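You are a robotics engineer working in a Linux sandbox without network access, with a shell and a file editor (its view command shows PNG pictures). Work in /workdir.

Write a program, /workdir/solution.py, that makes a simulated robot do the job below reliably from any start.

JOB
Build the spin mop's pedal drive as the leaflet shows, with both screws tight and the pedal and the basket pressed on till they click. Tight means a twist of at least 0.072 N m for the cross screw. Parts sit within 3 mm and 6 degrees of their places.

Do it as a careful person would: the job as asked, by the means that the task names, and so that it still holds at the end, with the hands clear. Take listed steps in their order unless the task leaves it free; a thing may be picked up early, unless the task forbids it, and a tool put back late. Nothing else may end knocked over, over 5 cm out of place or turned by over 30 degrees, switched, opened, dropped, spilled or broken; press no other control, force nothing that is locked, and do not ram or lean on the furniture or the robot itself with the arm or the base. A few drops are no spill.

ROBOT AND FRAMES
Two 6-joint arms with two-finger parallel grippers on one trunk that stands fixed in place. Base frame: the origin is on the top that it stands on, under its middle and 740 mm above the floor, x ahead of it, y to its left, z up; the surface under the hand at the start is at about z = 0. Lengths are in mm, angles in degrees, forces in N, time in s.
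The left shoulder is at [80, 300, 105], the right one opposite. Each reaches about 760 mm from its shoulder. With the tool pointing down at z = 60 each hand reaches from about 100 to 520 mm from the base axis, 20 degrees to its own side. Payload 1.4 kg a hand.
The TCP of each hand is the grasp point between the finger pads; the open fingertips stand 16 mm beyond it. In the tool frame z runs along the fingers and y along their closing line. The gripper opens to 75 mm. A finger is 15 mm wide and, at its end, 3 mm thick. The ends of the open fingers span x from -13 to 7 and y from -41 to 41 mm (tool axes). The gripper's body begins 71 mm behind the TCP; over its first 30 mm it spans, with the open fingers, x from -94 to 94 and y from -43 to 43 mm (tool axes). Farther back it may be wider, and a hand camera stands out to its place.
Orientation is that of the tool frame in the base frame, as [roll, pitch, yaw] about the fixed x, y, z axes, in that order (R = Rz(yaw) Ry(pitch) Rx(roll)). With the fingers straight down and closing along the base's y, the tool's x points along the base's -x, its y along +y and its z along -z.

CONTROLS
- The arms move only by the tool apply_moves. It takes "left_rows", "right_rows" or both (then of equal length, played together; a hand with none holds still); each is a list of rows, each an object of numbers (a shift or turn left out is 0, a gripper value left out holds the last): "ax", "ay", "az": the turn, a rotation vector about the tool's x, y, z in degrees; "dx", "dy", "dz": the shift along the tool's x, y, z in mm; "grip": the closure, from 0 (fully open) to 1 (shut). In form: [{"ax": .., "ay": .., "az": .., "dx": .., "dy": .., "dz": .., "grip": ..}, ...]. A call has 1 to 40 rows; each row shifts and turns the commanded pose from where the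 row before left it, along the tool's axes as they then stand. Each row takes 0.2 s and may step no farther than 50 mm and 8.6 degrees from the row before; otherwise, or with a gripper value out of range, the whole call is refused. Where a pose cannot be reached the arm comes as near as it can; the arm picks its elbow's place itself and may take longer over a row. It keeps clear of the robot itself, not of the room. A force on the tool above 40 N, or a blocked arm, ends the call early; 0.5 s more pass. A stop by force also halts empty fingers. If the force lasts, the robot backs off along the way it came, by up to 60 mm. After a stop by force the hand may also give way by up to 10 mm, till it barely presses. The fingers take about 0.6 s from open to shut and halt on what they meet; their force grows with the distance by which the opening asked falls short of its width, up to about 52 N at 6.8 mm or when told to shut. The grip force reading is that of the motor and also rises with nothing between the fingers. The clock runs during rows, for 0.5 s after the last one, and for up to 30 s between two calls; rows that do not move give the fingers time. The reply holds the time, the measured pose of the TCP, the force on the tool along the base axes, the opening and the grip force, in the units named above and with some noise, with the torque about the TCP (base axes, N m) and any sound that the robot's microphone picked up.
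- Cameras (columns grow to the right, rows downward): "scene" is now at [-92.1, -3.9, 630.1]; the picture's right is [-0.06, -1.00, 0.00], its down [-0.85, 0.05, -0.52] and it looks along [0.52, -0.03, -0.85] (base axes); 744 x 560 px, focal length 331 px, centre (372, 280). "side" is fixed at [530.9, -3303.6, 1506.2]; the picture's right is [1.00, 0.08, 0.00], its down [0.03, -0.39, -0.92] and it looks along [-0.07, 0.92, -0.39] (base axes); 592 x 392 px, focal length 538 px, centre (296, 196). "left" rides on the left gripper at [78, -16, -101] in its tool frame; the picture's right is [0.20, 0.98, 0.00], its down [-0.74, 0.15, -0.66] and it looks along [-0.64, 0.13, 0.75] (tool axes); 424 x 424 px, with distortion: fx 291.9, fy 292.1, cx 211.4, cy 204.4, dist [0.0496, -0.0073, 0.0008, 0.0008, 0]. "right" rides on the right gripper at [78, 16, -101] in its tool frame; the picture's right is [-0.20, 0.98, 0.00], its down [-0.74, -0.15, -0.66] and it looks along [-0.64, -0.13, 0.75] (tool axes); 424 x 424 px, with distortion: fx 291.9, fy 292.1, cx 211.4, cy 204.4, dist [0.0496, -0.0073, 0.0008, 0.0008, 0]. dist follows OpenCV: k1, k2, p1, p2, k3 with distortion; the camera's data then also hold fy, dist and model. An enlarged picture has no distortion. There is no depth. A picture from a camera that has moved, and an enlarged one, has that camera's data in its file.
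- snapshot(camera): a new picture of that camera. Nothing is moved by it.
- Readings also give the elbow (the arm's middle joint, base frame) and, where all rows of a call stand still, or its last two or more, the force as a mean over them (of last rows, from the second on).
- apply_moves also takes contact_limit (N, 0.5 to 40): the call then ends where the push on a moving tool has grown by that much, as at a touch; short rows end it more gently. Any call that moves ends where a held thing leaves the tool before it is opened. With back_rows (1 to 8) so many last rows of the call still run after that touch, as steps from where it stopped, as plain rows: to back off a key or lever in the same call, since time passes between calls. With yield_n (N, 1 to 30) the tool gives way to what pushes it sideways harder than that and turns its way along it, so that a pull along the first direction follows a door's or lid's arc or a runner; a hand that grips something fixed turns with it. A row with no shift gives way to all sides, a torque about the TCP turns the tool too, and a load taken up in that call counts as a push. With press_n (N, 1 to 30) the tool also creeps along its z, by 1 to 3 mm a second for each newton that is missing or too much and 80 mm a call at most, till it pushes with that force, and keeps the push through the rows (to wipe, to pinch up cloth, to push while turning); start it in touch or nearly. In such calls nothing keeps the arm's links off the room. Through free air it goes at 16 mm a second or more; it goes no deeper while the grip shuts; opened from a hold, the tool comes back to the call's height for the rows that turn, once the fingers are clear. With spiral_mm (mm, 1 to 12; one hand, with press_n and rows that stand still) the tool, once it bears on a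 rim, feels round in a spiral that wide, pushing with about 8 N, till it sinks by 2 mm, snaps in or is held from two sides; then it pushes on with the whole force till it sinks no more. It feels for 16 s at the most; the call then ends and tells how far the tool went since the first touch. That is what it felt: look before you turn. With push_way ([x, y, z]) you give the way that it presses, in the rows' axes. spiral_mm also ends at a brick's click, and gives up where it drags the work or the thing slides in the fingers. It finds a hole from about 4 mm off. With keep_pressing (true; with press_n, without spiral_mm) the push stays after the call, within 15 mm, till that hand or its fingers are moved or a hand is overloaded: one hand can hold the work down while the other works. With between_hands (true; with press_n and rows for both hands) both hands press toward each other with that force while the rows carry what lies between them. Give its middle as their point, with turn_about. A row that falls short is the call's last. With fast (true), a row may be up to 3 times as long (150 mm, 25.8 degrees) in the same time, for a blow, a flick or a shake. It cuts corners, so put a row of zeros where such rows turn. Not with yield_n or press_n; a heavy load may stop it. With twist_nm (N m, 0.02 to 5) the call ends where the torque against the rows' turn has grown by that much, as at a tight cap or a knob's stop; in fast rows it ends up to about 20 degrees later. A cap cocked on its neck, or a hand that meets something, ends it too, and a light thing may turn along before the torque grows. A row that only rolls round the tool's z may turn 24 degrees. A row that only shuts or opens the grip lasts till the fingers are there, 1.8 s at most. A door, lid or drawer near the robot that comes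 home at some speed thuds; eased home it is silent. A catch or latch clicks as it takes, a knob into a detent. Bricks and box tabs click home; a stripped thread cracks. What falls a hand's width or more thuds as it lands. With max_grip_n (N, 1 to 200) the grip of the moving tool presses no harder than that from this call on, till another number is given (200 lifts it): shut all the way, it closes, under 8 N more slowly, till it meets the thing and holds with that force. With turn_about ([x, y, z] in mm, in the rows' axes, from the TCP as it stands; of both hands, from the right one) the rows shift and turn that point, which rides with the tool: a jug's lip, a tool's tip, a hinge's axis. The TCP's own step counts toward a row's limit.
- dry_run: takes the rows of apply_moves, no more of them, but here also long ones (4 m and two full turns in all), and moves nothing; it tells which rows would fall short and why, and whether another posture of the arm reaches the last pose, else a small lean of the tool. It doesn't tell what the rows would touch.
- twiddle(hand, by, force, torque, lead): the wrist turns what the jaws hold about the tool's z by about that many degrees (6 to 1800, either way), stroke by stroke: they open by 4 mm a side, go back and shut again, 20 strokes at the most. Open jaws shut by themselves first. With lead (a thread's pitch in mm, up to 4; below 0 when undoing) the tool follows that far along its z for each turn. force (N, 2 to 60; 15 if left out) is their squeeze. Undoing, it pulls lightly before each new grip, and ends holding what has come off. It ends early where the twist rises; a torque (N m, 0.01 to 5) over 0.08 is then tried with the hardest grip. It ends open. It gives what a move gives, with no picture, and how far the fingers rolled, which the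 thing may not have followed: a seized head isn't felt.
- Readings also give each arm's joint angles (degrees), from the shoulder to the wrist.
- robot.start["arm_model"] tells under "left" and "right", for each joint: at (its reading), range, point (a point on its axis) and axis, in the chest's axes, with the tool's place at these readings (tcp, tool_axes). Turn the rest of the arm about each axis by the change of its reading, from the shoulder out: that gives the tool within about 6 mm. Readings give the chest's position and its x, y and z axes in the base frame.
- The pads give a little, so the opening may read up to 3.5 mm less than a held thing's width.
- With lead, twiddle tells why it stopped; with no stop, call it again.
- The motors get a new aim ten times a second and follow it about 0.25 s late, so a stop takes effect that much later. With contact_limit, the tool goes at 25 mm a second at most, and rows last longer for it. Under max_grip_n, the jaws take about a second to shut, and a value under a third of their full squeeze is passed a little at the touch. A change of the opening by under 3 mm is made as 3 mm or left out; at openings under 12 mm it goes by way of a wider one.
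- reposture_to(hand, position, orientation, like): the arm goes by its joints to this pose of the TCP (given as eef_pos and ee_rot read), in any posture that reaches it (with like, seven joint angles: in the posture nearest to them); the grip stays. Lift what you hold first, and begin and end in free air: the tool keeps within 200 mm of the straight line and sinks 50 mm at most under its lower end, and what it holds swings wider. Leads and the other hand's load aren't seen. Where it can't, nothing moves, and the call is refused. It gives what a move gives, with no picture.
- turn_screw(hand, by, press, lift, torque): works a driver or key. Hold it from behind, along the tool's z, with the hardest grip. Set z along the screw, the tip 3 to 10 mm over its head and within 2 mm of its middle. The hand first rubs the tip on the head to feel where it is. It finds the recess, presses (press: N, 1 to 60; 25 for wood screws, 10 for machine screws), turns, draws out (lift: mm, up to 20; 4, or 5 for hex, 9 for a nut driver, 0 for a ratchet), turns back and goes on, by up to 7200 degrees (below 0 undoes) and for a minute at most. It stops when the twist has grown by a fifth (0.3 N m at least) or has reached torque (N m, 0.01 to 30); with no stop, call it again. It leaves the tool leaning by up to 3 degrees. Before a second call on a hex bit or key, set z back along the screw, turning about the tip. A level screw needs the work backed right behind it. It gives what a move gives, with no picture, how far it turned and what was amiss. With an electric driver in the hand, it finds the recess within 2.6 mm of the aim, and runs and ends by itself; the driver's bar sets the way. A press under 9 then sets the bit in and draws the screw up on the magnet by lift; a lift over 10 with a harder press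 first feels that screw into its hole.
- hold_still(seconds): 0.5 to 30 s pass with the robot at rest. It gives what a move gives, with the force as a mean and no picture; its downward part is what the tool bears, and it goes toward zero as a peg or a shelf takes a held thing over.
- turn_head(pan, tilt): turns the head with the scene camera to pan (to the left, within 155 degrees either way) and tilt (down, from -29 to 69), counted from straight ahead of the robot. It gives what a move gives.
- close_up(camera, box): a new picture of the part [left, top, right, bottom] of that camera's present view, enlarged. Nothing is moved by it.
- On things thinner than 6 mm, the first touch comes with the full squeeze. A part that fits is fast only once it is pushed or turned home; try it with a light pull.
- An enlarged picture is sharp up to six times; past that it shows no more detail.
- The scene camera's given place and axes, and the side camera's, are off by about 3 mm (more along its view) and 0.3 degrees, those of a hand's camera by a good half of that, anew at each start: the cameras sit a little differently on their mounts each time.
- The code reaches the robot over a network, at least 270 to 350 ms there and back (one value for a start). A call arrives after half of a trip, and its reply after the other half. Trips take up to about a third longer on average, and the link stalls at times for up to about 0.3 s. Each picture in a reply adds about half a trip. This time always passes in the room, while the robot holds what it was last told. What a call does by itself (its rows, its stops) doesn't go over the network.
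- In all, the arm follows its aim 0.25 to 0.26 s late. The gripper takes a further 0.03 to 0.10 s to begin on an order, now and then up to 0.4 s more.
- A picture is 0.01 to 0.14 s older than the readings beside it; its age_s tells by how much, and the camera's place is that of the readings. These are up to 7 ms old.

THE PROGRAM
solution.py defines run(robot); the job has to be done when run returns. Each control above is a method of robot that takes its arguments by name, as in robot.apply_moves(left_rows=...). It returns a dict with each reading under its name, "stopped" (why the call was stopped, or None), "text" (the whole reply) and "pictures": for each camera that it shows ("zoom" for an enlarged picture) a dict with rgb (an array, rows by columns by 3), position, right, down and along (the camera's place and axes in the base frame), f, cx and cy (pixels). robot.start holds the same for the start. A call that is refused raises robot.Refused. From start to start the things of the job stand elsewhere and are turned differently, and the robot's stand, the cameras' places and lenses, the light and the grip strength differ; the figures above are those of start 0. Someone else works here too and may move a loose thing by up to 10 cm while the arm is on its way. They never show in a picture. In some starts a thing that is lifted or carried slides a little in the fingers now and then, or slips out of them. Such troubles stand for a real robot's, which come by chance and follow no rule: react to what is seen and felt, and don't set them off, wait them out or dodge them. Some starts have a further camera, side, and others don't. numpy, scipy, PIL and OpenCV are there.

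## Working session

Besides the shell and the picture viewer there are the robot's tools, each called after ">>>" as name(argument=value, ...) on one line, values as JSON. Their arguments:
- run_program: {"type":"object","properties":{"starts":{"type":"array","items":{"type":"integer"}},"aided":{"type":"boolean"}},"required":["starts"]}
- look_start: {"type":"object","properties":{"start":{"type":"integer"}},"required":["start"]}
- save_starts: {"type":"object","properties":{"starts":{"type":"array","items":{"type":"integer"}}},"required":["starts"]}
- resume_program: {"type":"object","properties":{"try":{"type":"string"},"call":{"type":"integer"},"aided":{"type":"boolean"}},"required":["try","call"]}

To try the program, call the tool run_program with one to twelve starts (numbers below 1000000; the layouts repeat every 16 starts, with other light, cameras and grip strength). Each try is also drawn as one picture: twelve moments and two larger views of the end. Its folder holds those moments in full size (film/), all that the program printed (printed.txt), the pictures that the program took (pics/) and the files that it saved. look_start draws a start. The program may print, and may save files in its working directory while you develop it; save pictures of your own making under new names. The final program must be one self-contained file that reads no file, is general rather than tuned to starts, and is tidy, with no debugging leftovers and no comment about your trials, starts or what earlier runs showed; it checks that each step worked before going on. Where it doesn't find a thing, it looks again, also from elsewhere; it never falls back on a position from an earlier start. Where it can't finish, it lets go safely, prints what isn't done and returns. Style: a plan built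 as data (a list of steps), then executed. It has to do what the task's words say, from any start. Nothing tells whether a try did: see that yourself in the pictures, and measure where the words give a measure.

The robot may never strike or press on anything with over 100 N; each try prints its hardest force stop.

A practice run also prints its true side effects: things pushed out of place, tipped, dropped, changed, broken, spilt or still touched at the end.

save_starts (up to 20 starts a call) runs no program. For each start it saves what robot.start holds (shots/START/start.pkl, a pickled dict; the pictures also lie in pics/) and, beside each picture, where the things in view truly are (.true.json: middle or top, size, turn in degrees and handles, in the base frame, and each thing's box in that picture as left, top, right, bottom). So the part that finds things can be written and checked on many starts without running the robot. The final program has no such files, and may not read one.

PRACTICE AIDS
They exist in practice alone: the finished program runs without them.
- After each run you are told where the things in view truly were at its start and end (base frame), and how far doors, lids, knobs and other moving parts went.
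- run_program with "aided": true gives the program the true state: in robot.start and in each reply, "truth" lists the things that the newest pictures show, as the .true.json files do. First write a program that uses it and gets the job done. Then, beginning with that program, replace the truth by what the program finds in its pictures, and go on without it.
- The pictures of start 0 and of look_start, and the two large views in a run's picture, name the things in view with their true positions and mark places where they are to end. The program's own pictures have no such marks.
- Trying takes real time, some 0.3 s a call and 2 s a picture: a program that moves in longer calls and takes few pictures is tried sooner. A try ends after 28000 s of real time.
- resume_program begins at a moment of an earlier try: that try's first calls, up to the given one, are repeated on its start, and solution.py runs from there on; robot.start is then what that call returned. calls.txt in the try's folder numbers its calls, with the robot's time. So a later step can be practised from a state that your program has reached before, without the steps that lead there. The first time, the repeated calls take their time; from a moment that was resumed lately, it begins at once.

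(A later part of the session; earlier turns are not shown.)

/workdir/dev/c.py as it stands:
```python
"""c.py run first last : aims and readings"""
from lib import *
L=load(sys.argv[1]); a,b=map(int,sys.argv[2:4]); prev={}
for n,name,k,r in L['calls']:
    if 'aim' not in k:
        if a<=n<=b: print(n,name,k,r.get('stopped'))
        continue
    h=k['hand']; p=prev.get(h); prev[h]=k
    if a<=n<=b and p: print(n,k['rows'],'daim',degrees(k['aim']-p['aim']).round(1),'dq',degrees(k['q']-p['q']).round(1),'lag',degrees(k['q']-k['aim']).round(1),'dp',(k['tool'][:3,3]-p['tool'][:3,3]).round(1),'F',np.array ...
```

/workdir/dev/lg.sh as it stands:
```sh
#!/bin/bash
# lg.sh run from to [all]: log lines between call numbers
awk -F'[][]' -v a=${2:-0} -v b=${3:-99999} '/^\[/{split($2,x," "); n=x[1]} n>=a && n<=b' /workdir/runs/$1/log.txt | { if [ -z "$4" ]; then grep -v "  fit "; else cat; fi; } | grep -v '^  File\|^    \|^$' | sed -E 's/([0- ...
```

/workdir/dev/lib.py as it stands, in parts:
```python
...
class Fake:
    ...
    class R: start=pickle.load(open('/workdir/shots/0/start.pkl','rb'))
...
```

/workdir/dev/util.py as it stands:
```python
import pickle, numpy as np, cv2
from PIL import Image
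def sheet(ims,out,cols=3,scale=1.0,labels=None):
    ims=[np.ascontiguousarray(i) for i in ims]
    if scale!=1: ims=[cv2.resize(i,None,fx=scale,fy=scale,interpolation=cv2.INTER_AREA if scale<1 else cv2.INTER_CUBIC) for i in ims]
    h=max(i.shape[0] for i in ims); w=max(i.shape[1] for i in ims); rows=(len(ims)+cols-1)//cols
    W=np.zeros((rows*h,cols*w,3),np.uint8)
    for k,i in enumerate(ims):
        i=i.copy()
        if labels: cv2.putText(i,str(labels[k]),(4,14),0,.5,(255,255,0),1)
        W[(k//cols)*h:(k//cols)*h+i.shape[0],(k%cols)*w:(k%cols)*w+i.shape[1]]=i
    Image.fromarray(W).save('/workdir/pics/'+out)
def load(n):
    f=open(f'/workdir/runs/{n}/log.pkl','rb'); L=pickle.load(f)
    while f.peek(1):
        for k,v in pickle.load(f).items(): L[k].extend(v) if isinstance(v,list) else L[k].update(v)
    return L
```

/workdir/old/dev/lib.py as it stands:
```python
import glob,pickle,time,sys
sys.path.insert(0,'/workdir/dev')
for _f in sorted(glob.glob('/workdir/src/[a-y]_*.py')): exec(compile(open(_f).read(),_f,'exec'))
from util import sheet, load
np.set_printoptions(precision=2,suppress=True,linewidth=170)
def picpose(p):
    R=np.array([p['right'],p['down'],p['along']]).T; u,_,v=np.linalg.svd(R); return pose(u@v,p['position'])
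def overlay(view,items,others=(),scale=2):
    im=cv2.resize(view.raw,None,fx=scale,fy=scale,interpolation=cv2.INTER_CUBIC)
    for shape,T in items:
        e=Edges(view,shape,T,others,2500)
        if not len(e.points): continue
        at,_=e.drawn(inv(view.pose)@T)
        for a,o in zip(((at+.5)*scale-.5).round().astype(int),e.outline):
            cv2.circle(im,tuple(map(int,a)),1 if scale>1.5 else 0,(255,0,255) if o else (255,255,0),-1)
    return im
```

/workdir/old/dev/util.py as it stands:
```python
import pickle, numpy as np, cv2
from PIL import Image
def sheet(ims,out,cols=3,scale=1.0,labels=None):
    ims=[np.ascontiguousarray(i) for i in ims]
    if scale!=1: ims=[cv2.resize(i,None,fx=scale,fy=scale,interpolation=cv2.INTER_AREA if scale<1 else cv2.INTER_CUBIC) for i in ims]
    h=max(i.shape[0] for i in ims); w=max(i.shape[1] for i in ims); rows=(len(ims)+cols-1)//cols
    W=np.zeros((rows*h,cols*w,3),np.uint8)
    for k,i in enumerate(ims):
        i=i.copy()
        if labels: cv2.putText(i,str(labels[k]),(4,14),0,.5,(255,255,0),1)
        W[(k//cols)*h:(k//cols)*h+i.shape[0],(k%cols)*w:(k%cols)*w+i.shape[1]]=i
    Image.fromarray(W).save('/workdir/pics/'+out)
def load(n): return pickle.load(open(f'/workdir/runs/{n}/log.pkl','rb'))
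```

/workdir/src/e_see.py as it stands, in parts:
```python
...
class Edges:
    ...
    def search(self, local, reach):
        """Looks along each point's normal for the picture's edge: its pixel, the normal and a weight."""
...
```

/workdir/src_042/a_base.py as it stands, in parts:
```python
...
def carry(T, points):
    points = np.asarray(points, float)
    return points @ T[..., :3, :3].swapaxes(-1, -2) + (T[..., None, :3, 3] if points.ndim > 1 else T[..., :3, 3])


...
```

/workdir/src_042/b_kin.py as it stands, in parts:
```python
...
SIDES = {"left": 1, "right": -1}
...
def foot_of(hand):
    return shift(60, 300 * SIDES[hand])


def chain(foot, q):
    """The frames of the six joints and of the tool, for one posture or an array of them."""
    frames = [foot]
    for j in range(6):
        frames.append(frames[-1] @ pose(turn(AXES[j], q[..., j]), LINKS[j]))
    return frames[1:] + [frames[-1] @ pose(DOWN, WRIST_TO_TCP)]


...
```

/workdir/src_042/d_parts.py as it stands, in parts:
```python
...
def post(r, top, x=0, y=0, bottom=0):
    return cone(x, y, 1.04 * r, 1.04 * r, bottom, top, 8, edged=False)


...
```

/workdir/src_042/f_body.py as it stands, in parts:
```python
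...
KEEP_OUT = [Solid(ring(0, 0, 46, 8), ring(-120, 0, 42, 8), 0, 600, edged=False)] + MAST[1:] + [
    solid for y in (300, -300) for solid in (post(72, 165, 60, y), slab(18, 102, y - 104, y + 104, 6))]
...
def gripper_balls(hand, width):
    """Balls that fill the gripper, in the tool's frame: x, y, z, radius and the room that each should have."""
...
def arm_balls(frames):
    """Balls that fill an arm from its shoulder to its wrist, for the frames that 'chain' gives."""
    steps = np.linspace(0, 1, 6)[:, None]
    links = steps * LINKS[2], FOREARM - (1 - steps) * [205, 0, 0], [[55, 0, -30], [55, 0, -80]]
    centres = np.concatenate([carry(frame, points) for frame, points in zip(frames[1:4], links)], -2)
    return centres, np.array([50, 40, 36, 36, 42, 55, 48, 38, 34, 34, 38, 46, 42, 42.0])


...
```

```bash
cd /workdir/dev; ./lg.sh 042_start24 1130 1660 | grep -v " bit \|settled" | cut -c1-130 | sed -E 's/\[[ 0-9.-]+\] \(/(/; s/, \[[0-9., ]+\]\)/)/'
```

```text
[1136 2283s] engage [-0.1 2.33] felt [-2.21 3.28 -0.94]
[1164 2339s] engage [-2.11 -0.12] felt [-1.97 0.25 -2.54]
[1181 2371s] engage [-1.65 0.25] felt [-1.37 -0.6 -2.91]
[1196 2398s] engage [-1.82 0.01] felt [-1.36 -0.87 -3.75]
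[1201 2408s] screwdriver direct 7.55 relay inf
[1211 2421s] === STATE screw 1 up
[1245 2484s] engage [-1.67 -0.68] felt [-0.64 0.49 -3.47]
[1270 2534s] engage [-0.12 -1.06] felt [ 1.23 -0.86 -1.51]
[1272 2537s] drive 11 -0.01 -0.17 [-0.13 -1.12 -4.75] (283, -89.0)
[1274 2540s] drive 11 0.05 0.15 [-0.36 -0.57 -5.21] (284, -90.0)
[1276 2543s] drive 11 1.02 0.18 [-1.06 -1.32 -6.34] (276, -90.0)
[1278 2546s] drive 11 7.96 0.20 [-1.63 -1.68 -6.92] (275, -97.0)
[1282 2554s] === STATE 12 screwdriver
[1282 2554s] screwdriver direct 8.21 relay inf
[1291 2565s] === STATE screw 2 up
[1327 2636s] engage [-2.77 -0.55] felt [-1.56 0.03 -2.87]
[1341 2660s] engage [0.47 4.24] felt [-0.34 1.84 -0.45]
[1354 2679s] engage [-1.81 -0.82] felt [-0.98 -0.16 -2.57]
[1367 2700s] engage [-1.01 3.82] felt [-1.44 1.75 -0.59]
[1383 2727s] engage [-1.21 -1. ] felt [-0. 0.21 -2.86]
[1404 2765s] engage [-1.41 -0.98] felt [-1.07 -0.08 -2.65]
[1417 2786s] engage [-0.27 4.26] felt [-0.87 2.54 -0.91]
[1433 2814s] engage [-0.91 -0.97] felt [-0.19 0.04 -2.78]
[1435 2817s] drive 11 -0.00 -0.06 [-0.91 -1.6 -3.15] (123, -99.0)
[1437 2820s] drive 11 -0.00 -0.03 [-0.72 -2.45 -4.13] (123, -99.0)
[1439 2823s] drive 11 -0.01 0.02 [-0.6 -2.88 -4.91] (123, -99.0)
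[1441 2826s] drive 11 0.00 0.04 [-0.03 -3.04 -5.15] (122, -98.0)
[1443 2829s] drive 11 -0.01 0.06 [ 0.3 -2.79 -5.33] (121, -98.0)
[1445 2832s] drive 11 -0.01 0.04 [ 1.09 -2.58 -4.45] (115, -98.0)
[1447 2835s] drive 11 -0.01 0.06 [ 0.65 -2.62 -3.82] (109, -98.0)
[1449 2838s] drive 11 -0.00 0.04 [ 0.72 -1.89 -2.27] (103, -98.0)
[1451 2840s] drive 11 0.01 0.08 [ 0.5 -0.97 -1.6 ] (97, -99.0)
[1453 2843s] drive 11 0.01 0.15 [ 0.18 -0.01 -0.9 ] (90, -99.0)
[1455 2846s] drive 11 0.02 0.17 [ 0.31 0.9 -0.17] (83, -99.0)
[1457 2849s] drive 11 0.04 0.15 [0.38 1.69 0.5 ] (77, -99.0)
[1459 2852s] drive 11 0.05 0.15 [0.81 2.19 0.58] (70, -99.0)
[1461 2855s] drive 11 0.06 0.12 [ 0.13 2.53 -0.31] (63, -99.0)
[1476 2881s] engage [-2.11 -0.7 ] felt [-1.29 0.55 -2.92]
[1488 2899s] engage [-1.01 -1.38] felt [ 0.66 -0.6 -2.55]
[1500 2917s] engage [-0.83 -1.08] felt [ 0.02 -0.26 -2.66]
[1502 2920s] drive 11 0.00 -0.03 [-0.67 -1.29 -3.27] (63, -99.0)
[1504 2923s] drive 11 0.00 0.00 [-0.23 -2.35 -4.16] (58, -99.0)
[1506 2926s] drive 11 -0.01 -0.01 [-0.34 -2.45 -4.86] (52, -99.0)
[1508 2928s] drive 11 -0.02 0.01 [ 0.12 -2.83 -5.14] (46, -99.0)
[1510 2931s] drive 11 -0.00 -0.00 [ 0.63 -2.99 -4.98] (39, -99.0)
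[1512 2934s] drive 11 -0.03 0.04 [ 1.3 -2.23 -4.53] (32, -99.0)
[1514 2937s] drive 11 -0.01 0.10 [ 0.83 -2.41 -3.72] (29, -99.0)
[1516 2940s] drive 11 -0.00 0.07 [ 0.89 -1.92 -2.55] (29, -99.0)
[1518 2943s] drive 11 -0.00 0.11 [ 0.88 -0.98 -1.54] (29, -99.0)
[1520 2946s] drive 11 -0.01 0.18 [ 0.48 0.04 -1.79] (32, -99.0)
[1522 2948s] drive 11 -0.01 0.07 [ 0.63 1.09 -0.83] (24, -99.0)
[1524 2951s] drive 11 7.70e-06 0.14 [ 0.74 1.47 -0.38] (19, -99.0)
[1526 2954s] drive 11 0.00 0.17 [ 0.74 2. -0.46] (17, -99.0)
[1528 2957s] drive 11 0.06 0.20 [ 1.19 1.86 -0.98] (9, -99.0)
[1551 3002s] engage [-1.66 -0.93] felt [-1. 0.19 -2.82]
[1566 3028s] engage [-1.24 4.54] felt [-1.59 2.47 -0.83]
[1583 3058s] engage [-1.11 -1.09] felt [-0.61 -0.11 -2.74]
[1595 3076s] engage [ 0.37 -0.03] felt [ 0.88 -1.12 -1.98]
[1597 3079s] drive 11 -0.06 -0.05 [-0.29 -1.09 -4.23] (9, -99.0)
[1599 3082s] drive 11 -0.17 0.02 [-0.2 -1.8 -5.96] (10, -99.0)
[1601 3085s] drive 11 -0.15 0.09 [-0.2 -1.9 -6.7] (6, -99.0)
[1603 3088s] drive 11 -0.08 0.11 [ 0.88 -2.05 -6.87] (358, -99.0)
[1605 3091s] drive 11 1.95 0.14 [ 1.09 -3.09 -6.64] (352, -101.0)
[1607 3094s] drive 11 5.04 0.24 [ 1.36 -3.71 -6.34] (347, -104.0)
[1609 3096s] drive 11 11.39 0.24 [ 0.76 -5.79 -4.84] (346, -111.0)
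[1613 3107s] === STATE 13 screwdriver
[1613 3107s] screwdriver direct 0.66 relay inf
[1626 3133s] === STATE 14 pedal
[1628 3133s] pedal direct 2.31 relay inf
[1638 3154s] pick short 0.76 miss [-0.58 0.86 -1. ]
[1639 3155s] closed 30.7
[1644 3163s] pedal right tilt 16.87 q [ 59. 36. -22. -27. 6. 7.]
[1653 3186s] lined up 9 [ 1.9 -0. 19.4 -0. -0.9 -0. ]
[1657 3192s] sunk 4.0 [-0.8 0.8 3.3 0.4 1.1 -0.1] [-1. -2.7 -0.9]
[1657 3192s] === STATE pedal on
```

```bash
cd /workdir/dev; ./lg.sh 042_start24 1613 1800 all | cut -c1-170 | head -90; cat ../runs/042_start24/printed.txt; grep -h "reply" ../runs/042_*/log.txt | cut -c1-220 | head -30
```

```text
[1613 3107s] === STATE 13 screwdriver
[1613 3107s] screwdriver direct 0.66 relay inf
[1616 3116s] fit right screwdriver (held) 0.86/0.90 sh0.69 d [ 0.1 -1.4 -3. ] r [-0.4 -5.8 -1.5]
[1626 3133s] fit right screwdriver 0.88/0.91 sh0.71 d [ 2.9 -0.1 3.1] r [-0.7 0.1 -3.3]
[1626 3133s] === STATE 14 pedal
[1627 3133s] fit right cover 0.91/0.94 sh0.35 d [-0.4 -1. 1.9] r [ 0.2 -0.1 -0.3]
[1628 3133s] fit right bar 1.00/0.95 sh0.15 d [-0.5 -1.9 0.1] r [ 0.3 -0.1 0.7]
[1628 3133s] pedal direct 2.31 relay inf
[1631 3142s] fit right pedal 0.94/0.84 sh1.00 d [-0.2 -0.8 0.2] r [-0.1 -1. -0.3]
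[1633 3145s] fit right pedal 0.91/0.83 sh1.00 d [-0.2 0.8 0.2] r [ 0.1 -0.2 -0.1]
[1633 3145s] settled after 0
[1638 3154s] pick short 0.76 miss [-0.58 0.86 -1. ]
[1639 3155s] closed 30.7
[1641 3158s] fit right pedal (held) 0.91/0.79 sh0.90 d [ 0.3 -0.5 -0.4] r [ 0.4 -0.1 -0.6]
[1643 3163s] fit right pedal (held) 0.91/0.72 sh0.90 d [-0.3 0. 0.4] r [ 0. -0.5 0.1]
[1644 3163s] fit right cover 0.99/0.97 sh0.30 d [-0.9 -0.6 -1.2] r [1. 0.2 0.2]
[1644 3163s] pedal right tilt 16.87 q [ 59. 36. -22. -27. 6. 7.]
[1646 3167s] fit right cover 0.98/0.99 sh0.27 d [ 0.5 -1.1 -0.6] r [0.6 0.1 0.1]
[1653 3186s] settled after 7
[1653 3186s] lined up 9 [ 1.9 -0. 19.4 -0. -0.9 -0. ]
[1657 3192s] sunk 4.0 [-0.8 0.8 3.3 0.4 1.1 -0.1] [-1. -2.7 -0.9]
[1657 3192s] === STATE pedal on
[1661 3199s] sunk -3 [0.6 0.3 1.8 0.4 1.4 0. ] [-1.5 -2.1 5.5]
[1662 3201s] press 8 [-0.2 0.3 1. 0.1 0.3 0. ] [2. 3.9 9.9] False
[1663 3202s] press 12 [-0.4 -0.3 0.4 -0.1 0.1 -0.1] [ 0.4 0.6 11.7] False
[1664 3204s] reply apply_moves {'heard': 'snap'}
[1664 3204s] press 16 [-1.3 -0.2 -1.1 -0.1 0.2 -0.1] [-0.3 -0.9 14.2] False
[1665 3206s] press 20 [-1.2 -0.2 -1.5 -0.2 0.3 -0.2] [ 0.8 1.4 19.7] False
[1666 3208s] press 24 [-2.1 -0.2 -2.7 -0.1 0.6 -0.1] [-0.6 -2.1 21.8] False
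[1667 3210s] press 28 [-4.1 -0.2 -5.5 -0.2 1.2 -0.2] [ 1. 0.8 26.3] False
[1668 3212s] press 32 [-5.6 0. -9.2 -0.1 1.8 -0. ] [ 0. 0.4 28. ] False
[1669 3214s] press 36 [-6.1 -0.2 -9.7 -0.2 1.8 -0.2] [ 0.3 -0.1 32.8] False
[1669 3214s] TROUBLE the pedal does not click
[1676 3229s] fit left cover 0.00/0.00 sh0.67 d [ 0.3 -0.1 0.2] r [ 0.1 0. -0.5]
[1676 3229s] fit left cover 0.00/0.00 sh0.67 d [ 0. -0. 0.] r [ 0. 0. -0.]
[1676 3229s] fit left cover 0.13/0.09 sh0.43 d [55.7 8. 1.8] r [-0.4 -0.3 13. ]
[1677 3229s] fit left cover 0.19/0.20 sh0.38 d [102. -10.5 3.5] r [-0.6 0.7 -3.8]
[1677 3229s] fit left cover 0.16/0.23 sh0.39 d [-1.6 -3.1 2.4] r [ 0.8 -1.6 -0.7]
[1677 3229s] fit left cover 0.13/0.10 sh0.39 d [ 97.2 -20.1 2.5] r [-0.2 -1.2 -2.2]
[1677 3229s] TROUBLE the cover is not where it was seen
[1686 3241s] fit scene basket 0.89/0.74 sh0.65 d [-1. 0.8 1.7] r [-0. 0.2 1.8]
[1687 3241s] fit scene screwdriver 0.68/0.70 sh1.00 d [-0.3 -0.3 -1. ] r [-1.4 0.9 -0.7]
[1687 3241s] fit scene screwdriver 0.68/0.63 sh1.00 d [ 0.3 0. -0.5] r [-0.4 0.8 -0.1]
[1687 3241s] fit scene screwdriver 0.68/0.70 sh1.00 d [-0.3 -0.3 -1. ] r [-1.4 0.9 -0.7]
[1688 3241s] fit scene block 0.99/0.74 sh1.00 d [ 0.2 -0.1 -0.3] r [0.1 0.1 0. ]
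[1689 3241s] fit scene rest 0.95/0.96 sh1.00 d [ 2.6 2.5 -4.5] r [ 0.3 -0.2 -0.1]
[1697 3257s] fit scene screwdriver 0.67/0.75 sh0.84 d [-0.2 0.3 -1.1] r [0. 0.9 0.6]
[1697 3257s] fit scene screwdriver 0.66/0.75 sh0.84 d [ 0.3 0. -0.6] r [0.2 0.8 0.2]
[1697 3257s] fit scene screwdriver 0.67/0.75 sh0.84 d [-0.2 0.3 -1.1] r [0. 0.9 0.6]
[1698 3257s] fit scene rest 1.00/0.63 sh0.34 d [ 0.2 1.5 -1.2] r [ 0.2 0.5 -0.2]
[1705 3273s] fit scene basket 0.87/0.71 sh1.00 d [-1.3 1. 1.9] r [0.1 0.1 1.2]
[1705 3273s] fit scene basket 0.83/0.70 sh1.00 d [-0.2 0.2 0.2] r [0. 0. 0.3]
[1705 3273s] fit scene basket 0.87/0.71 sh1.00 d [-1.3 1. 1.9] r [0.1 0.1 1.2]
[1706 3273s] fit scene screwdriver 0.61/0.62 sh1.00 d [-0.1 0. -0.8] r [-1.6 0.8 -0.5]
[1706 3273s] fit scene screwdriver 0.60/0.59 sh1.00 d [ 0.8 0.1 -1.6] r [-0.9 0.8 -0.4]
[1706 3273s] fit scene screwdriver 0.61/0.62 sh1.00 d [-0.1 0. -0.8] r [-1.6 0.8 -0.5]
[1707 3273s] fit scene block 0.99/0.75 sh1.00 d [ 0. -0.1 -0.1] r [0.1 0.1 0.1]
[1708 3273s] fit scene rest 0.94/0.96 sh1.00 d [ 3.3 2.1 -5. ] r [ 0.3 -0.2 0. ]
[1716 3295s] fit right basket 0.89/0.85 sh0.70 d [-0.7 -1.6 1.4] r [-0.5 0.3 -0.9]
[1724 3310s] fit right basket 0.94/0.88 sh0.66 d [ 0.4 -0.6 0.4] r [-0.4 -0.2 0.7]
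[1729 3318s] fit left rest 0.82/0.86 sh0.99 d [ 0.2 -0. -1.9] r [-0.2 -0.2 -0.1]
[1737 3332s] fit left rest 0.92/0.84 sh1.00 d [ 2.7 0.7 -3.3] r [-0.3 -0. -0.1]
[1741 3341s] fit right screwdriver 0.91/0.92 sh0.90 d [-1.4 -4.4 3.4] r [-0.6 1. 0.6]
[1742 3341s] fit right block 1.00/0.70 sh0.69 d [ 0. -0.9 3.1] r [-0. 2. 0.3]
[1747 3351s] fit left rest 0.85/0.86 sh1.00 d [ 2.8 1.6 -2.9] r [-0.1 -0.9 0.3]
[1751 3359s] fit right rest 0.89/0.92 sh1.00 d [ 2. 2. -2.] r [ 0. -0.2 -0.3]
[1751 3359s] fit right cover 0.55/0.35 sh0.65 d [ -8.7 -26.2 0.4] r [ -1.1 1. -100.6]
[1766 3400s] fit right screwdriver 0.75/0.84 sh0.86 d [-4.2 -5.6 -1.1] r [-1.6 -0.3 0.6]
[1766 3400s] fit right screwdriver 0.72/0.83 sh0.87 d [-0.8 -0.2 0.8] r [-0.5 0.1 -0.5]
[1766 3400s] fit right screwdriver 0.75/0.84 sh0.86 d [-4.2 -5.6 -1.1] r [-1.6 -0.3 0.6]
[1767 3400s] fit right block 0.00/0.00 sh0.75 d [ 0. -0.1 -0. ] r [-0.1 0.1 0.6]
[1767 3400s] fit right block 0.00/0.00 sh0.74 d [-0.1 -0.7 0.1] r [0. 0. 0.8]
[1767 3400s] fit right block 0.02/0.04 sh0.57 d [-32.3 -11.6 0.3] r [0.1 0. 5.4]
[1767 3400s] fit right block 0.00/0.00 sh0.11 d [ 1.1 -0. 0.1] r [-0. 0. 0.1]
[1767 3400s] fit right block 0.00/0.00 sh0.08 d [0. 0. 0.] r [0. 0. 0.]
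[1767 3400s] fit right block 0.40/0.21 sh1.00 d [ 1.7 27.1 0. ] r [ 0. 0. 129.1]
[1767 3400s] GAVE UP the cover is nowhere to be seen
[1768 3407s] reply apply_moves {'stopped': 'stopped in row 11 (right hand): the held thing left the tool; the commanded pose is now the measured one', 'stopped in row 11 
[1781 3419s] cpu 170.39
Trying to tighten screw 1: the bit does not find the recess of screw 1.
Trying to press the pedal on till it clicks: the pedal does not click.
Trying to press the pedal on till it clicks: the cover is not where it was seen.
GAVE UP at 14 the cover is nowhere to be seen
[480 949s]   reply apply_moves {'stopped': "stopped in row 5 (right hand): the arm was blocked (arm near the robot's body); the commanded pose is now the measured one", 'stopped in row 5 (right hand)': "the arm was block
    raise Trouble(f"the {self.hand} arm was stopped: {self.reply['stopped'] or 'out of reach'}")
[177 339s]   reply apply_moves {'stopped': 'stopped in row 6 (left hand): the held thing left the tool; the commanded pose is now the measured one', 'stopped in row 6 (left hand)': 'the held thing left the tool; the comm
[1664 3204s]   reply apply_moves {'heard': 'snap'}
[1768 3407s]   reply apply_moves {'stopped': 'stopped in row 11 (right hand): the held thing left the tool; the commanded pose is now the measured one', 'stopped in row 11 (right hand)': 'the held thing left the tool; th
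```

```bash
cd /workdir/dev; ./lg.sh 042_start19 0 1800 | grep -v "settled\|sunk\|lined\|closed\|pick short" | cut -c1-190; grep -A30 "reply apply" ../runs/042_start19/log.txt | grep -v '^  File\|^    ' | cut -c1-700; python c.py 042_start19 470 490
```

```text
[84 170s] === STATE 0 housing
[84 170s] sites 274 stay inf best [68.17 68.51 70.37] [165.2 -14.55] -120.00 [np.float64(2.6), np.float64(3.4), np.float64(1.3), np.float64(1.4), np.float64(1.1), np.float64(1.8), np.float64
[109 219s] === STATE 1 bar
[109 219s] bar direct 4.98 relay inf
[127 254s] bar right tilt 15.48 q [ 75. 21. 2. -25. 16. 71.]
[166 324s] seated? [ 1. 0.2 3.9 1.4 -0.4 -0.6]
[170 330s] seated? [ 1.5 -1.9 0.7 0. -0.5 -0.9]
[170 330s] === STATE 2 spring
[172 330s] spring direct 7.00 relay inf
[177 344s] spring 0.67 [ 1.29 -0.26 10.94] -61.84
[180 349s] spring 0.63 [ 1.33 -0.37 10.92] -60.26
[192 374s] spring left tilt 5.48 q [-59. 16. 10. -32. 3. 27.]
[216 417s] seated? [-0.1 -2.6 0.8 0.4 0.2 -0.1]
[216 417s] === STATE 3 yellow gear
[216 417s] yellow gear direct 1.39 relay inf
[234 453s] yellow gear right tilt 15.90 q [ 68. -1. 22. -36. 3. 3.]
[251 482s] seated? [-0.1 -0.2 -0.1 0.2 -0.2 -1.7]
[251 482s] === STATE 4 spindle
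[253 482s] spindle direct 1.65 relay inf
[273 524s] spindle right tilt 15.95 q [ 70. -10. 27. -31. -3. -15.]
[292 557s] seated? [-0.3 0.7 0.5 0.2 -0. 0.7]
[292 557s] === STATE 5 white gear
[294 557s] white gear direct 1.31 relay inf
[313 595s] white gear left tilt 0.13 q [-65. 18. 1. -20. -0. 12.]
[349 666s] TROUBLE the housing is not where it was seen
[369 701s] seated? [ 0.2 0. 0.2 -0.1 0.2 -3.4]
[369 701s] === STATE 6 cover
[369 701s] cover direct 1.66 relay inf
[390 754s] cover left tilt 7.88 q [-72. 15. -5. -19. -3. -28.]
[412 797s] cover 0.90 0.73 13.59 0.24 [ 2.13 -1.49 10.23 -1.84 -1.76 -0.46]
[412 797s] === STATE 7 screw 1
[412 797s] screw 1 direct inf relay 16.87
[445 873s] screw 1 direct 7.81 relay inf
[462 909s] screw 1 right tilt 45.63 q [ 70. -5. 36. -74. -12. -12.]
[476 935s] seated? [ 0. -0.6 0.6 -0.2 0.2 0.6]
[476 935s] === STATE 8 screw 2
[476 935s] screw 2 direct 7.85 relay inf
[480 949s] reply apply_moves {'stopped': "stopped in row 5 (right hand): the arm was blocked (arm near the robot's body); the commanded pose is now the measured one", 'stopped in row 5 (righ
[480 949s] TROUBLE the right arm was stopped: stopped in row 5 (right hand): the arm was blocked (arm near the robot's body); the commanded pose is now the measured one
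[481 951s] Traceback (most recent call last):
<run_path>.Trouble: the right arm was stopped: stopped in row 5 (right hand): the arm was blocked (arm near the robot's body); the commanded pose is now the measured one
During handling of the above exception, another exception occurred:
Traceback (most recent call last):
Refused: it found no way there; nothing moved
[481 951s] cpu 113.95
[480 949s]   reply apply_moves {'stopped': "stopped in row 5 (right hand): the arm was blocked (arm near the robot's body); the commanded pose is now the measured one", 'stopped in row 5 (right hand)': "the arm was blocked (arm near the robot's body); the commanded pose is now the measured one"}
[480 949s] TROUBLE the right arm was stopped: stopped in row 5 (right hand): the arm was blocked (arm near the robot's body); the commanded pose is now the measured one
[481 951s] Traceback (most recent call last):
<run_path>.Trouble: the right arm was stopped: stopped in row 5 (right hand): the arm was blocked (arm near the robot's body); the commanded pose is now the measured one

During handling of the above exception, another exception occurred:

470 3 daim [ 0.1  0.2 -0.   0.  -0.   0. ] dq [ 0.1  0.6 -0.2 -0.2 -0.2  0. ] lag [ 0.1 -0.4 -0.  -0.3 -0.1  0. ] dp [ 0.7  0.9 -2.2] F [-1. -2.  0.] w 7.7
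471 1 daim [ 0.1 -0.5  0.1 -0.8 -0.1 -0.1] dq [-0.1  0.  -0.1 -0.3 -0.  -0. ] lag [-0.1  0.  -0.2  0.2 -0.   0.1] dp [0.5 1.1 0.8] F [-0. -1. -1.] w 7.7
472 1 daim [0. 0. 0. 0. 0. 0.] dq [ 0.1 -0.   0.  -0.   0.   0. ] lag [-0.   0.  -0.2  0.2 -0.   0.1] dp [-0.1  0.  -0. ] F [-0.  0. -0.] w 13.7
473 3 daim [ 0.  -2.4  0.   0.   0.   0. ] dq [ 0.  -1.8  0.1 -0.1 -0.1 -0.1] lag [-0.   0.6 -0.1  0.1 -0.1  0. ] dp [ 0.4  1.  11.1] F [ 0.  1. -1.] w 13.7
474 7 daim [ 1.2 -5.3  1.1  4.8 -1.1 -1.1] dq [ 1.2 -5.3  0.7  4.3 -0.8 -0.9] lag [-0.1  0.7 -0.5 -0.4  0.2  0.2] dp [-10.6 -12.4  17.5] F [1. 1. 0.] w 13.7
477 reposture_to {'hand': 'right', 'position': [203.6, 29.7, 88.3], 'orientation': [178.9, 46.6, -126.9]} None
478 30 daim [61.1 -0.2  7.4 57.8 -7.  52.4] dq [60.9 -1.4  7.2 57.7 -6.6 52.9] lag [-0.3 -0.5 -0.7 -0.5  0.6  0.6] dp [-159.9 -199.1  -35.4] F [ 1. -1.  1.] w 19.7
480 6 daim [ -5.1  -5.8   8.3 -12.   -1.4   5. ] dq [-3.1 -3.7  5.5 -7.1 -0.8  2.7] lag [ 1.8  1.6 -3.6  4.5  1.2 -1.7] dp [  9.4   3.2 -16.7] F [ 1. -1.  0.] w 19.7
481 hold_still {'seconds': 0.5} None
```

View /workdir/runs/042_start19/film.png

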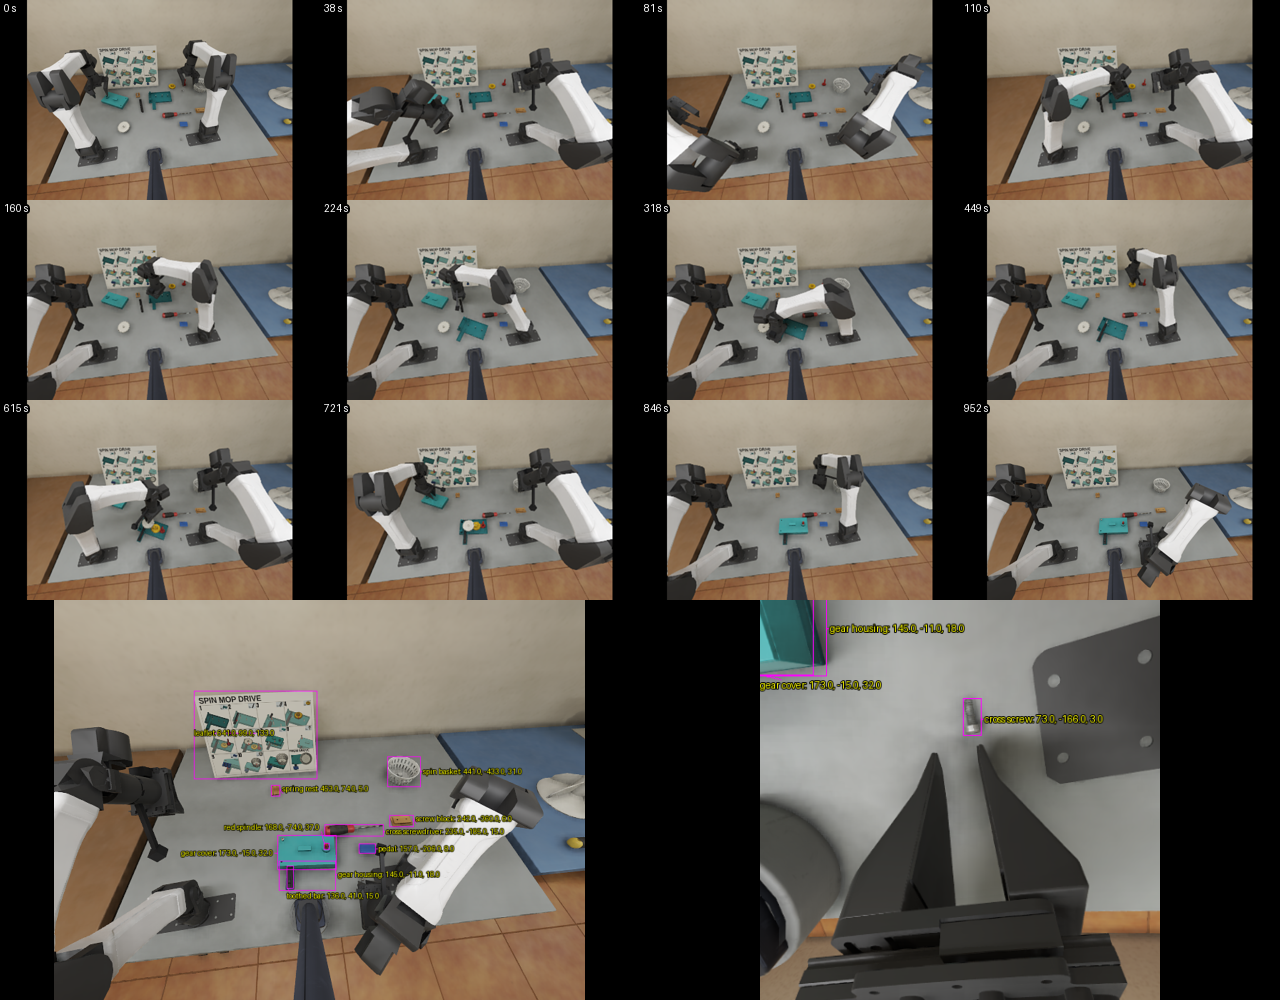

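```bash
cd /workdir/dev; cat > t44.py <<'EOF'
from lib import *
L=load('042_start19')
for n,name,k,r in L['calls']:
    if n in (478,480,481):
        print(n,r['right_eef_pos'],r['right_ee_rot'],r['right_joint angles'],r['right_elbow'])
        if 'aim' in k:
          for q in (k['q'],k['aim']):
            F=chain(foot_of('right'),q); print('   ',degrees(q).round(),[f[:3,3].round() for f in F[2:]], carry(F[-1],[[78,16,-101],[-44,0,-85],[0,0,-71]]).round().tolist())
        if n==480: print(r['text'][:900])
EOF
python t44.py; grep -l "dry_run" m*.py e*.py; grep -h "near the robot" ../runs/*/printed.txt ../runs/*/log.txt | cut -c1-200 | sort | uniq -c | head
```

```text
478 [51.8, -171.4, 59.1] [-178.9, -25.1, -5.3] [131.2, -10.3, 0.0, 138.3, 70.1, 107.9, -40.9] [78.0, -320.9, 365.1]
    [131. -10.  48. -20. -18.  41.] [array([  78., -320.,  365.]), array([ -73., -147.,  261.]), array([ -58., -164.,  191.]), array([ -58., -164.,  191.]), array([  52., -171.,   59.])] [[78.0, -192.0, 183.0], [-24.0, -166.0, 117.0], [22.0, -170.0, 123.0]]
    [131. -10.  49. -20. -18.  40.] [array([  77., -319.,  365.]), array([ -74., -148.,  257.]), array([ -58., -166.,  187.]), array([ -58., -166.,  187.]), array([  56., -175.,   59.])] [[79.0, -194.0, 184.0], [-21.0, -169.0, 115.0], [24.0, -173.0, 122.0]]
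480 [61.1, -168.2, 41.4] [-175.4, -22.0, -7.1] [128.1, -14.1, 0.0, 143.7, 63.0, 108.7, -43.6] [87.0, -335.0, 360.9]
    [128. -14.  54. -27. -19.  44.] [array([  87., -335.,  361.]), array([ -53., -156.,  251.]), array([ -43., -169.,  179.]), array([ -43., -169.,  179.]), array([  61., -168.,   41.])] [[93.0, -196.0, 163.0], [-12.0, -166.0, 103.0], [34.0, -171.0, 107.0]]
    [126. -16.  57. -31. -20.  45.] [array([  90., -341.,  359.]), array([ -42., -161.,  241.]), array([ -34., -172.,  168.]), array([ -34., -172.,  168.]), array([  69., -166.,   30.])] [[102.0, -199.0, 150.0], [-4.0, -167.0, 93.0], [42.0, -171.0, 96.0]]
t: 949.4
left_eef_pos: [261.7, 299.8, 201.6]
left_ee_rot: [-179.8, 35.5, -179.8]
left_contact_force: [-0.2, 0.7, 0.1]
left_wrist_torque: [0.02, 0.04, 0.0]
left_width: 19.4
left_grip_force: 0.0
left_joint angles: [0.0, -35.3, 0.0, 115.1, 64.7, 89.9, 0.1]
left_elbow: [-72.1, 300.0, 321.1]
right_eef_pos: [61.1, -168.2, 41.4]
right_ee_rot: [-175.4, -22.0, -7.1]
right_contact_force: [1.4, -1.1, 0.0]
right_wrist_torque: [0.0, 0.02, 0.04]
right_width: 19.7
right_grip_force: 0.1
right_joint angles: [128.1, -14.1, 0.0, 143.7, 63.0, 108.7, -43.6]
right_elbow: [87.0, -335.0, 360.9]
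right joints allow a turn about the tool's z of: [20.0, -10.0]
chest position: [0.1, 0.1, 105.0]
chest axes: [[1.0, 0.0, 0.0], [0.0, 1.0, 0.0], [0.0, 0.0, 1.0]]
head pan, tilt: [-9.7, 53.4]
stops so far: 1
stopped in row 5 (right hand): the arm was blocked (arm near the robot's body); the commanded pose is now the measur
481 [61.1, -168.2, 41.4] [-175.4, -22.0, -7.1] [128.1, -14.1, 0.0, 143.7, 63.0, 108.7, -43.6] [87.0, -335.0, 360.9]
m4.py
      1 <run_path>.Trouble: the right arm was stopped: stopped in row 5 (right hand): the arm was blocked (arm near the robot's body); the commanded pose is now the measured one
      1 Trying to stand screw 2 in its hole: the right arm was stopped: stopped in row 5 (right hand): the arm was blocked (arm near the robot's body); the commanded pose is now the measured one.
      1 [480 949s]   reply apply_moves {'stopped': "stopped in row 5 (right hand): the arm was blocked (arm near the robot's body); the commanded pose is now the measured one", 'stopped in row 5 (right hand)'
      1 [480 949s] TROUBLE the right arm was stopped: stopped in row 5 (right hand): the arm was blocked (arm near the robot's body); the commanded pose is now the measured one
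```

```bash
cd /workdir/dev; cat m4.py | head -50; grep -l "dry_run" ../runs/*/calls.txt | head -3; for f in $(grep -l "dry_run" ../runs/*/calls.txt | head -1); do head -c 2500 $(dirname $f)/printed.txt; done
```

```text
def run(robot):
    b=Handler(robot); out=[]; rng=np.random.default_rng(1)
    for arm in b.arms.values(): arm.follow(b.threaded(arm,[arm.q,FOLDED]))
    for arm in b.arms.values():
        s=SIDES[arm.hand]
        for k in range(220):
            while True:
                p=[rng.uniform(-20,260),s*rng.uniform(-330,330),rng.uniform(15,110)]
                T=pose(turn(2,rng.uniform(-pi,pi))@turn(1,rng.uniform(0,.8))@turn(2,rng.uniform(-pi,pi))@DOWN,p); q=solve_joints(foot_of(arm.hand),T)
                if leeway(q)>.05: break
            up=q-radians([0,18,0,-6,0,0])
            if leeway(up)<.02: up=q
            path=np.r_[np.linspace(arm.aim,up,9)[1:],np.linspace(up,q,13)[1:]]
            poses=chain(foot_of(arm.hand),np.r_[[arm.aim],path])[-1]
            steps=to_twist(inv(poses[:-1])@poses[1:])*[1,1,1,180/pi,180/pi,180/pi]
            try: r=robot._r.dry_run(**{arm.hand+'_rows':[dict(zip(("dx","dy","dz","ax","ay","az"),x)) for x in steps.tolist()]})
            except robot.Refused as e: say('refused',e); continue
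            out.append((arm.hand,path,r['text']))
            if k<4: say(r['text'])
    _pk.dump(out,open('dry.pkl','wb'))
../runs/004_start0/calls.txt
../runs/015_start16/calls.txt
{} 1 -> 0.9 [399.1, -295.7, 127.5] [179.7, -1.1, -179.8] [0.5, 26.2, 0.0, 71.8, 83.0, 89.7, 0.3] [0.5, 0.0, 0.0] None [] 0.61
t: 0.9
left_eef_pos: [397.6, 295.7, 127.0]
left_ee_rot: [-179.7, -0.8, -180.0]
left_contact_force: [-0.8, -0.3, -0.1]
left_mean force: [-0.02, 0.14, 0.06]
left_wrist_torque: [0.01, 0.01, 0.02]
left_width: 75.0
left_grip_force: 0.1
left_joint angles: [0.5, 25.5, 0.0, 72.9, 82.4, 89.7, 0.5]
left_elbow: [194.1, 298.8, 343.0]
right_eef_pos: [399.1, -295.7, 127.5]
right_ee_rot: [179.7, -1.1, -179.8]
right_contact_force: [0.5, 0.0, 0.0]
right_mean force: [0.25, 0.06, 0.17]
right_wrist_torque: [-0.01, 0.01, 0.01]
right_width: 75.0
right_grip_force: 0.0
right_joint angles: [0.5, 26.2, 0.0, 71.8, 83.0, 89.7, 0.3]
right_elbow: [197.1, -299.1, 341.9]
right joints allow a turn about the tool's z of: [120.0, -120.0]
chest position: [0.0, 0.0, 105.0]
chest axes: [[1.0, 0.0, 0.0], [0.0, 1.0, 0.0], [0.0, 0.0, 1.0]]
head pan, tilt: [-3.3, 58.7]
{} 1 -> 1.9 [399.1, -295.7, 127.5] [179.7, -1.1, -179.8] [0.5, 26.2, 0.0, 71.8, 83.0, 89.7, 0.3] [0.1, -0.5, 0.1] None [] 0.62
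{'dx': 1} 1 -> 2.9 [399.0, -295.5, 127.5] [179.7, -1.1, -179.8] [0.6, 26.2, 0.0, 71.9, 83.0, 89.7, 0.3] [2.7, 0.5, 0.8] None [] 0.67
{'dx': 1} 1 -> 3.9 [397.8, -296.4, 126.2] [179.7, -1.4, -179.9] [0.4, 26.2, 0.0, 72.3, 82.9, 89.7, 0.3] [-0.7, 0.1, 0.2] None [] 0.69
{'dx': 1} 1 -> 4.9 [396.8, -295.8, 125.4] [179.7, -1.6, -179.8] [0.5, 26.1, 0.0, 72.6, 82.9, 89.7, 0.3] [5.5, 0.8, 2.2] None [] 0.68
{'dx': 1} 1 -> 5.9 [395.6, -295.8, 125.4] [179.7, -1.7, -179.8] [0.5, 26.0, 0.0, 72.9, 82.9, 89.7, 0.3] [5.0, -0.2, 1.1] None [] 0.67
{'dx': 1} 1 -> 6.9 [394.9, -295.7, 125.0] [179.7, -1.7, -179.8] [0.6, 25.7, 0.0, 73.2, 82.7, 89.7, 0.3] [3.2, -0.5, 1.2] None [] 0.85
{'dx': 1} 1 -> 7.9 [393.7, -295.3, 125.8] [179.7, -1.6, -179.8] [0.6, 25.3, 0.0, 73.7, 82.6, 89.7, 0.3] [4.4, -1.2, 0.6] None [] 0.68
{'dx': -1} 1 -> 8.9 [393.8, -295.3, 125.8] [179.7, -1.6, -179.8] [0.6, 25.3, 0.0, 73.6, 82.6, 89.7, 0.3] [2.3, 0.1, 0.9] None [] 0.66
{'dx': -1} 1 -> 10.0 [393.9, -295.4, 125.9] [179.7, -1.6, -179.8] [0.6, 25.4, 0.0, 73.6, 82.6, 89.7, 0.3] [0.5, -0.1, -0.4] None [] 0.7
{'dx': -1} 1 -> 11.0 [394.0, -295.4, 125.9] [179.7, -1.6, -179.8] [0.6, 25.4, 0.0, 73.5, 82.7, 89.7, 0.3] [-1.1, -0.1, -0.8] None [] 0.77
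{'dx': -1} 1 -> 12.0 [394.2, -295.0, 126.1] [179.7, -1.6, -179.7] [0.6, 25.4, 0.0, 73.4, 82.7, 89.7, 0.4] [-1.8, -0.3, -2.1] None [] 1.03
{'dx': -1} 1 -> 13.0 [396.1, -295.5, 127.7] [179.7, -1.1, -
```

```bash
cd /workdir/dev; ls ../runs/015*/dry.pkl; cat > t45.py <<'EOF'
from lib import *
import re,collections
D=sum((pickle.load(open(f,'rb')) for f in glob.glob('/workdir/runs/015*/dry.pkl')),[])
c=collections.Counter(re.sub(r'[-0-9.]+','N',' '.join(l for l in t.split('\n') if not l.startswith(('left_','right_','t:','chest','head')))) for h,p,t in D)
for k,v in c.most_common(8): print(v,k[:400])
for h,p,t in [d for d in D if 'body' in d[2]][:3]: print(t[-600:])
EOF
python t45.py
```

```text
../runs/015_start16/dry.pkl
233 every row is in reach
17 left hand would fall short: row N, N, N, N, N, N, N, N, N, N, N, N, N (row N: the arm would meet the robot's body; short by N mm and N degrees; no clear posture reaches the last pose from here)
13 right hand would fall short: row N, N, N, N, N, N, N, N, N, N, N, N, N (row N: the arm would meet the robot's body; short by N mm and N degrees; no clear posture reaches the last pose from here)
10 left hand would fall short: row N, N, N, N, N, N, N, N, N, N, N, N, N, N, N, N (row N: the arm would meet the robot's body; short by N mm and N degrees; no clear posture reaches the last pose from here)
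10 right hand would fall short: row N, N, N, N, N, N, N, N, N, N, N, N, N, N, N (row N: the arm would meet the robot's body; short by N mm and N degrees; no clear posture reaches the last pose from here)
7 left hand would fall short: row N, N, N, N, N, N, N, N, N, N, N, N, N (row N: the arm would meet the robot's body; short by N mm and N degrees; no clear posture reaches the last pose from here; it does with the tool turned by [N, N, N] degrees about the base axes)
6 left hand would fall short: row N, N, N, N, N, N, N, N, N, N, N, N, N, N, N (row N: the arm would meet the robot's body; short by N mm and N degrees; no clear posture reaches the last pose from here)
6 right hand would fall short: row N (row N: the arm would meet the robot's body; short by N mm and N degrees; no clear posture reaches the last pose from here; it does with the tool turned by [N, N, N] degrees about the base axes)
left hand would fall short: row 5, 6, 7, 8, 9, 10, 11, 12, 13, 14, 15, 16, 17, 18, 19, 20 (row 5: the arm would meet the robot's body; short by 27.0 mm and 16.0 degrees; no clear posture reaches the last pose from here)
left hand would fall short: row 8 (row 8: the arm would meet the robot's body; short by 14.0 mm and 3.0 degrees; no clear posture reaches the last pose from here)
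left hand would fall short: row 7, 8, 9, 10, 11, 12, 13, 14, 15, 16, 17, 18, 19, 20 (row 7: the arm would meet the robot's body; short by 48.0 mm and 6.0 degrees; no clear posture reaches the last pose from here)
```

```bash
cd /workdir/dev; cat > t45.py <<'EOF'
from lib import *
import re
D=pickle.load(open('/workdir/runs/015_start16/dry.pkl','rb'))
ok=[];bad=[]
for h,p,t in D:
    if 'in reach' in t: ok+=[(h,q) for q in p]
    elif "robot's body" in t:
        k=int(re.search(r'row (\d+)',t).group(1))-1; ok+=[(h,q) for q in p[:k]]; bad.append((h,p[k]))
def feats(h,q,width=75):
    F=chain(foot_of(h),q); B=gripper_balls(h,width); c,r=arm_balls(F)
    P=np.r_[carry(F[-1],B[:,:3]),c[3:]]; R=np.r_[B[:,3]+B[:,4],r[3:]+12]; n=len(B)
    out=[]
    own=300*SIDES[h]
    for S in (KEEP_OUT[:1],KEEP_OUT[1:2],[post(72,165,60,own)],[post(72,165,60,-own)]):
        d=np.min([(P@s.normals.T-s.offsets).max(1) for s in S],0)-R; k=d.argmin(); out.append((d[k],k-n))
    d=norm(P[:n,None]-c[None,:6],axis=2)-R[:n,None]-r[:6]; out.append((d.min(),d.min(1).argmin()-n))
    return np.array(out),P[out[0][1]+n]
if __name__=='__main__':
  O=np.array([feats(*x)[0] for x in ok]); Bd=np.array([feats(*x)[0] for x in bad])
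  print(len(ok),len(bad))
  for j,nm in enumerate(['mast','foot','own','other','upper']): print(nm,'ok min',np.sort(O[:,j,0])[[0,2,5,10,20,50]].round())
  m=Bd[:,:4,0].min(1); print('bad',np.sort(m)[::-1][:60].round())
  for i in np.argsort(-m)[:25]: print(bad[i][0],degrees(bad[i][1]).round(),Bd[i,:,0].round(),Bd[i,:,1],feats(*bad[i])[1].round())
  for q in ([128,-14,54,-27,-19,44],[126,-16,57,-31,-20,45],[131,-10,48,-20,-18,41]): print(feats('right',radians(q),20)[0].T.round(), feats('right',radians(q),75)[0].T.round()[0])
EOF
python t45.py
```

```text
6059 187
mast ok min [-47. -46. -45. -44. -42. -34.]
foot ok min [ 4.  6.  9. 12. 16. 24.]
own ok min [-52. -35. -30. -29. -25. -21.]
other ok min [-41. -24. -14. -10.  -8.   3.]
upper ok min [-16. -15. -12. -11. -10.  -7.]
bad [ 21.   9.   7.   5.   3.   3.   2.   2.   1.  -0.  -0.  -1.  -4.  -5.  -5.  -5.  -6.  -7.  -8.  -9.  -9.  -9.  -9.  -9.  -9. -11. -11. -12. -12. -13. -14. -14. -14. -14. -14. -15. -15. -15. -15.
 -16. -17. -17. -18. -18. -18. -19. -19. -19. -19. -20. -20. -20. -21. -21. -21. -21. -22. -22. -22. -22.]
right [138.   4.  38. -14. -12.  34.] [ 50.  54.  21. 329.  29.] [  8. -21. -85. -22. -29.] [-135. -126.  248.]
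left [ -87.   -2.   36.  -30.    7. -106.] [  9.  33.  50. 161.  98.] [-18. -35.   0.   9. -26.] [ 43.  37. 121.]
left [-67.  36.   4. -18. -39. -21.] [  7.  12.  20. 123. 106.] [-84. -88.   0.   9.  -3.] [49. -0. 42.]
left [-57. -23.  50. -26. -10.  29.] [ 95.  57.   5. 308.  12.] [-24. -34.  -3.   9. -23.] [ 91. 121. 105.]
left [-90.  23.   8. -74.  -2. -16.] [ 30.  37.  38.   3. 208.] [  7.  -3.   0. -19.  -4.] [ 62. -27. 296.]
left [-81.  41. -24. -18. -22. 103.] [ 71.  52.  11.   3. 157.] [-27. -35.   0. -22.  -4.] [  81. -100.  100.]
left [-66. -26.  41.  -9.  -5.  -0.] [ 96.  98.   2. 288. -11.] [-21. -34.  -6.   9.  -3.] [ 89. 124. 184.]
left [ 85. -37.  42. -13.   9.   3.] [ 82. 158.   2. 294. -13.] [ 2.  0. -9.  2. -3.] [ 48. 160. 315.]
left [ 16. -10.  41. -12. -15. -18.] [203. 204.   1. 421. -12.] [  2. -26.  -3.   2.  -3.] [ 34. 292. 365.]
right [ 90.  47. -38.  -6.  19.  85.] [ 28.  51.   9.  -0. 141.] [  4. -37.   0.  10.  -4.] [ 62.   4. 329.]
right [ 65. -26.  44. -12.   2.  11.] [101.  90.  -0. 290. -18.] [-18. -27.  -6.   9.  -3.] [  90. -130.  169.]
left [-100.  -21.   43.  -11.  -16.  -26.] [  6.  70.  -1. 242. -14.] [  9. -27.  -3.   9.  -3.] [ 20.  79. 276.]
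right [ 61. -33.  44. -14.  -7.  -3.] [132.  97.  -4. 317. -20.] [-18. -27.  -8.  10.  -3.] [ 124. -139.  181.]
left [-29. -37.  43. -16.  -7. -20.] [173. 120.  -5. 387. -15.] [-26. -26.  -3. -21.  -3.] [147. 177. 162.]
right [ 61. -24.  45. -14.  12.  20.] [ 95.  94.  -5. 299. -22.] [-18. -27.  -3.   9.  -3.] [  88. -125.  171.]
left [-90.  16.   5. -19.   7. -65.] [ -5.  53.  44.  66. 158.] [-21. -82.   0.  10.  -4.] [ 24. -21. 167.]
left [-100.  -50.   44.  -15.    6.  -11.] [ 97. 115.  -6. 317. -16.] [ 10. -61.   0.  10.  -3.] [ 37. 167. 307.]
left [-69. -45.  58. -27.  17. -94.] [111.  85.  -7. 316.  -3.] [ 10. -27. -21.  10. -21.] [117. 152. 231.]
left [-82.   3.  27. -33. -36. -95.] [ -8.  20.  50. 144. 158.] [-19. -84.   0.  10. -22.] [ 27.   1. 182.]
left [-87.   2.  25. -33.   2.  13.] [ -9.  24.  50. 127.  89.] [-24. -84.   0.  10.  -3.] [ 29.   7. 117.]
left [-103.  -46.   45.  -15.    5.    4.] [ 80. 113.  -9. 310. -19.] [ 10. -43.  -3.  10.  -3.] [ 25. 155. 291.]
right [ 87.  -8.  27. -28.  11.  25.] [ -9.  51.  44. 158.  65.] [-18. -84.  -3.  10.  -3.] [ 12. -23. 202.]
right [-60. -32.  46. -18.  -5.  18.] [100. 167.  -9. 346. -14.] [ 2.  0. -3.  2. -3.] [   0. -198.  330.]
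left [  8. -44.  44. -20.  -2. -14.] [165. 184.  -9. 439. -16.] [ 3.  1. -3.  6. -3.] [-62. 284. 356.]
right [  88.   -0.   15.  -24.   -2. -114.] [ -9.  83.  50. 124. 163.] [-84. -88.   0.  10.  -4.] [ 16.  -1. 112.]
[[ 30.  57.   5. 318.   6.]
 [  9. -21.  -6.   9.  -6.]] [ 30.  54.  -2. 309.   5.]
[[ 28.  56.   2. 316.   3.]
 [  9. -21.  -6.   9.  -6.]] [ 28.  52.  -3. 305.   3.]
[[ 32.  56.  10. 321.  18.]
 [  9. -21.  -3.   9.  -6.]] [ 32.  54.   4. 313.   4.]
```

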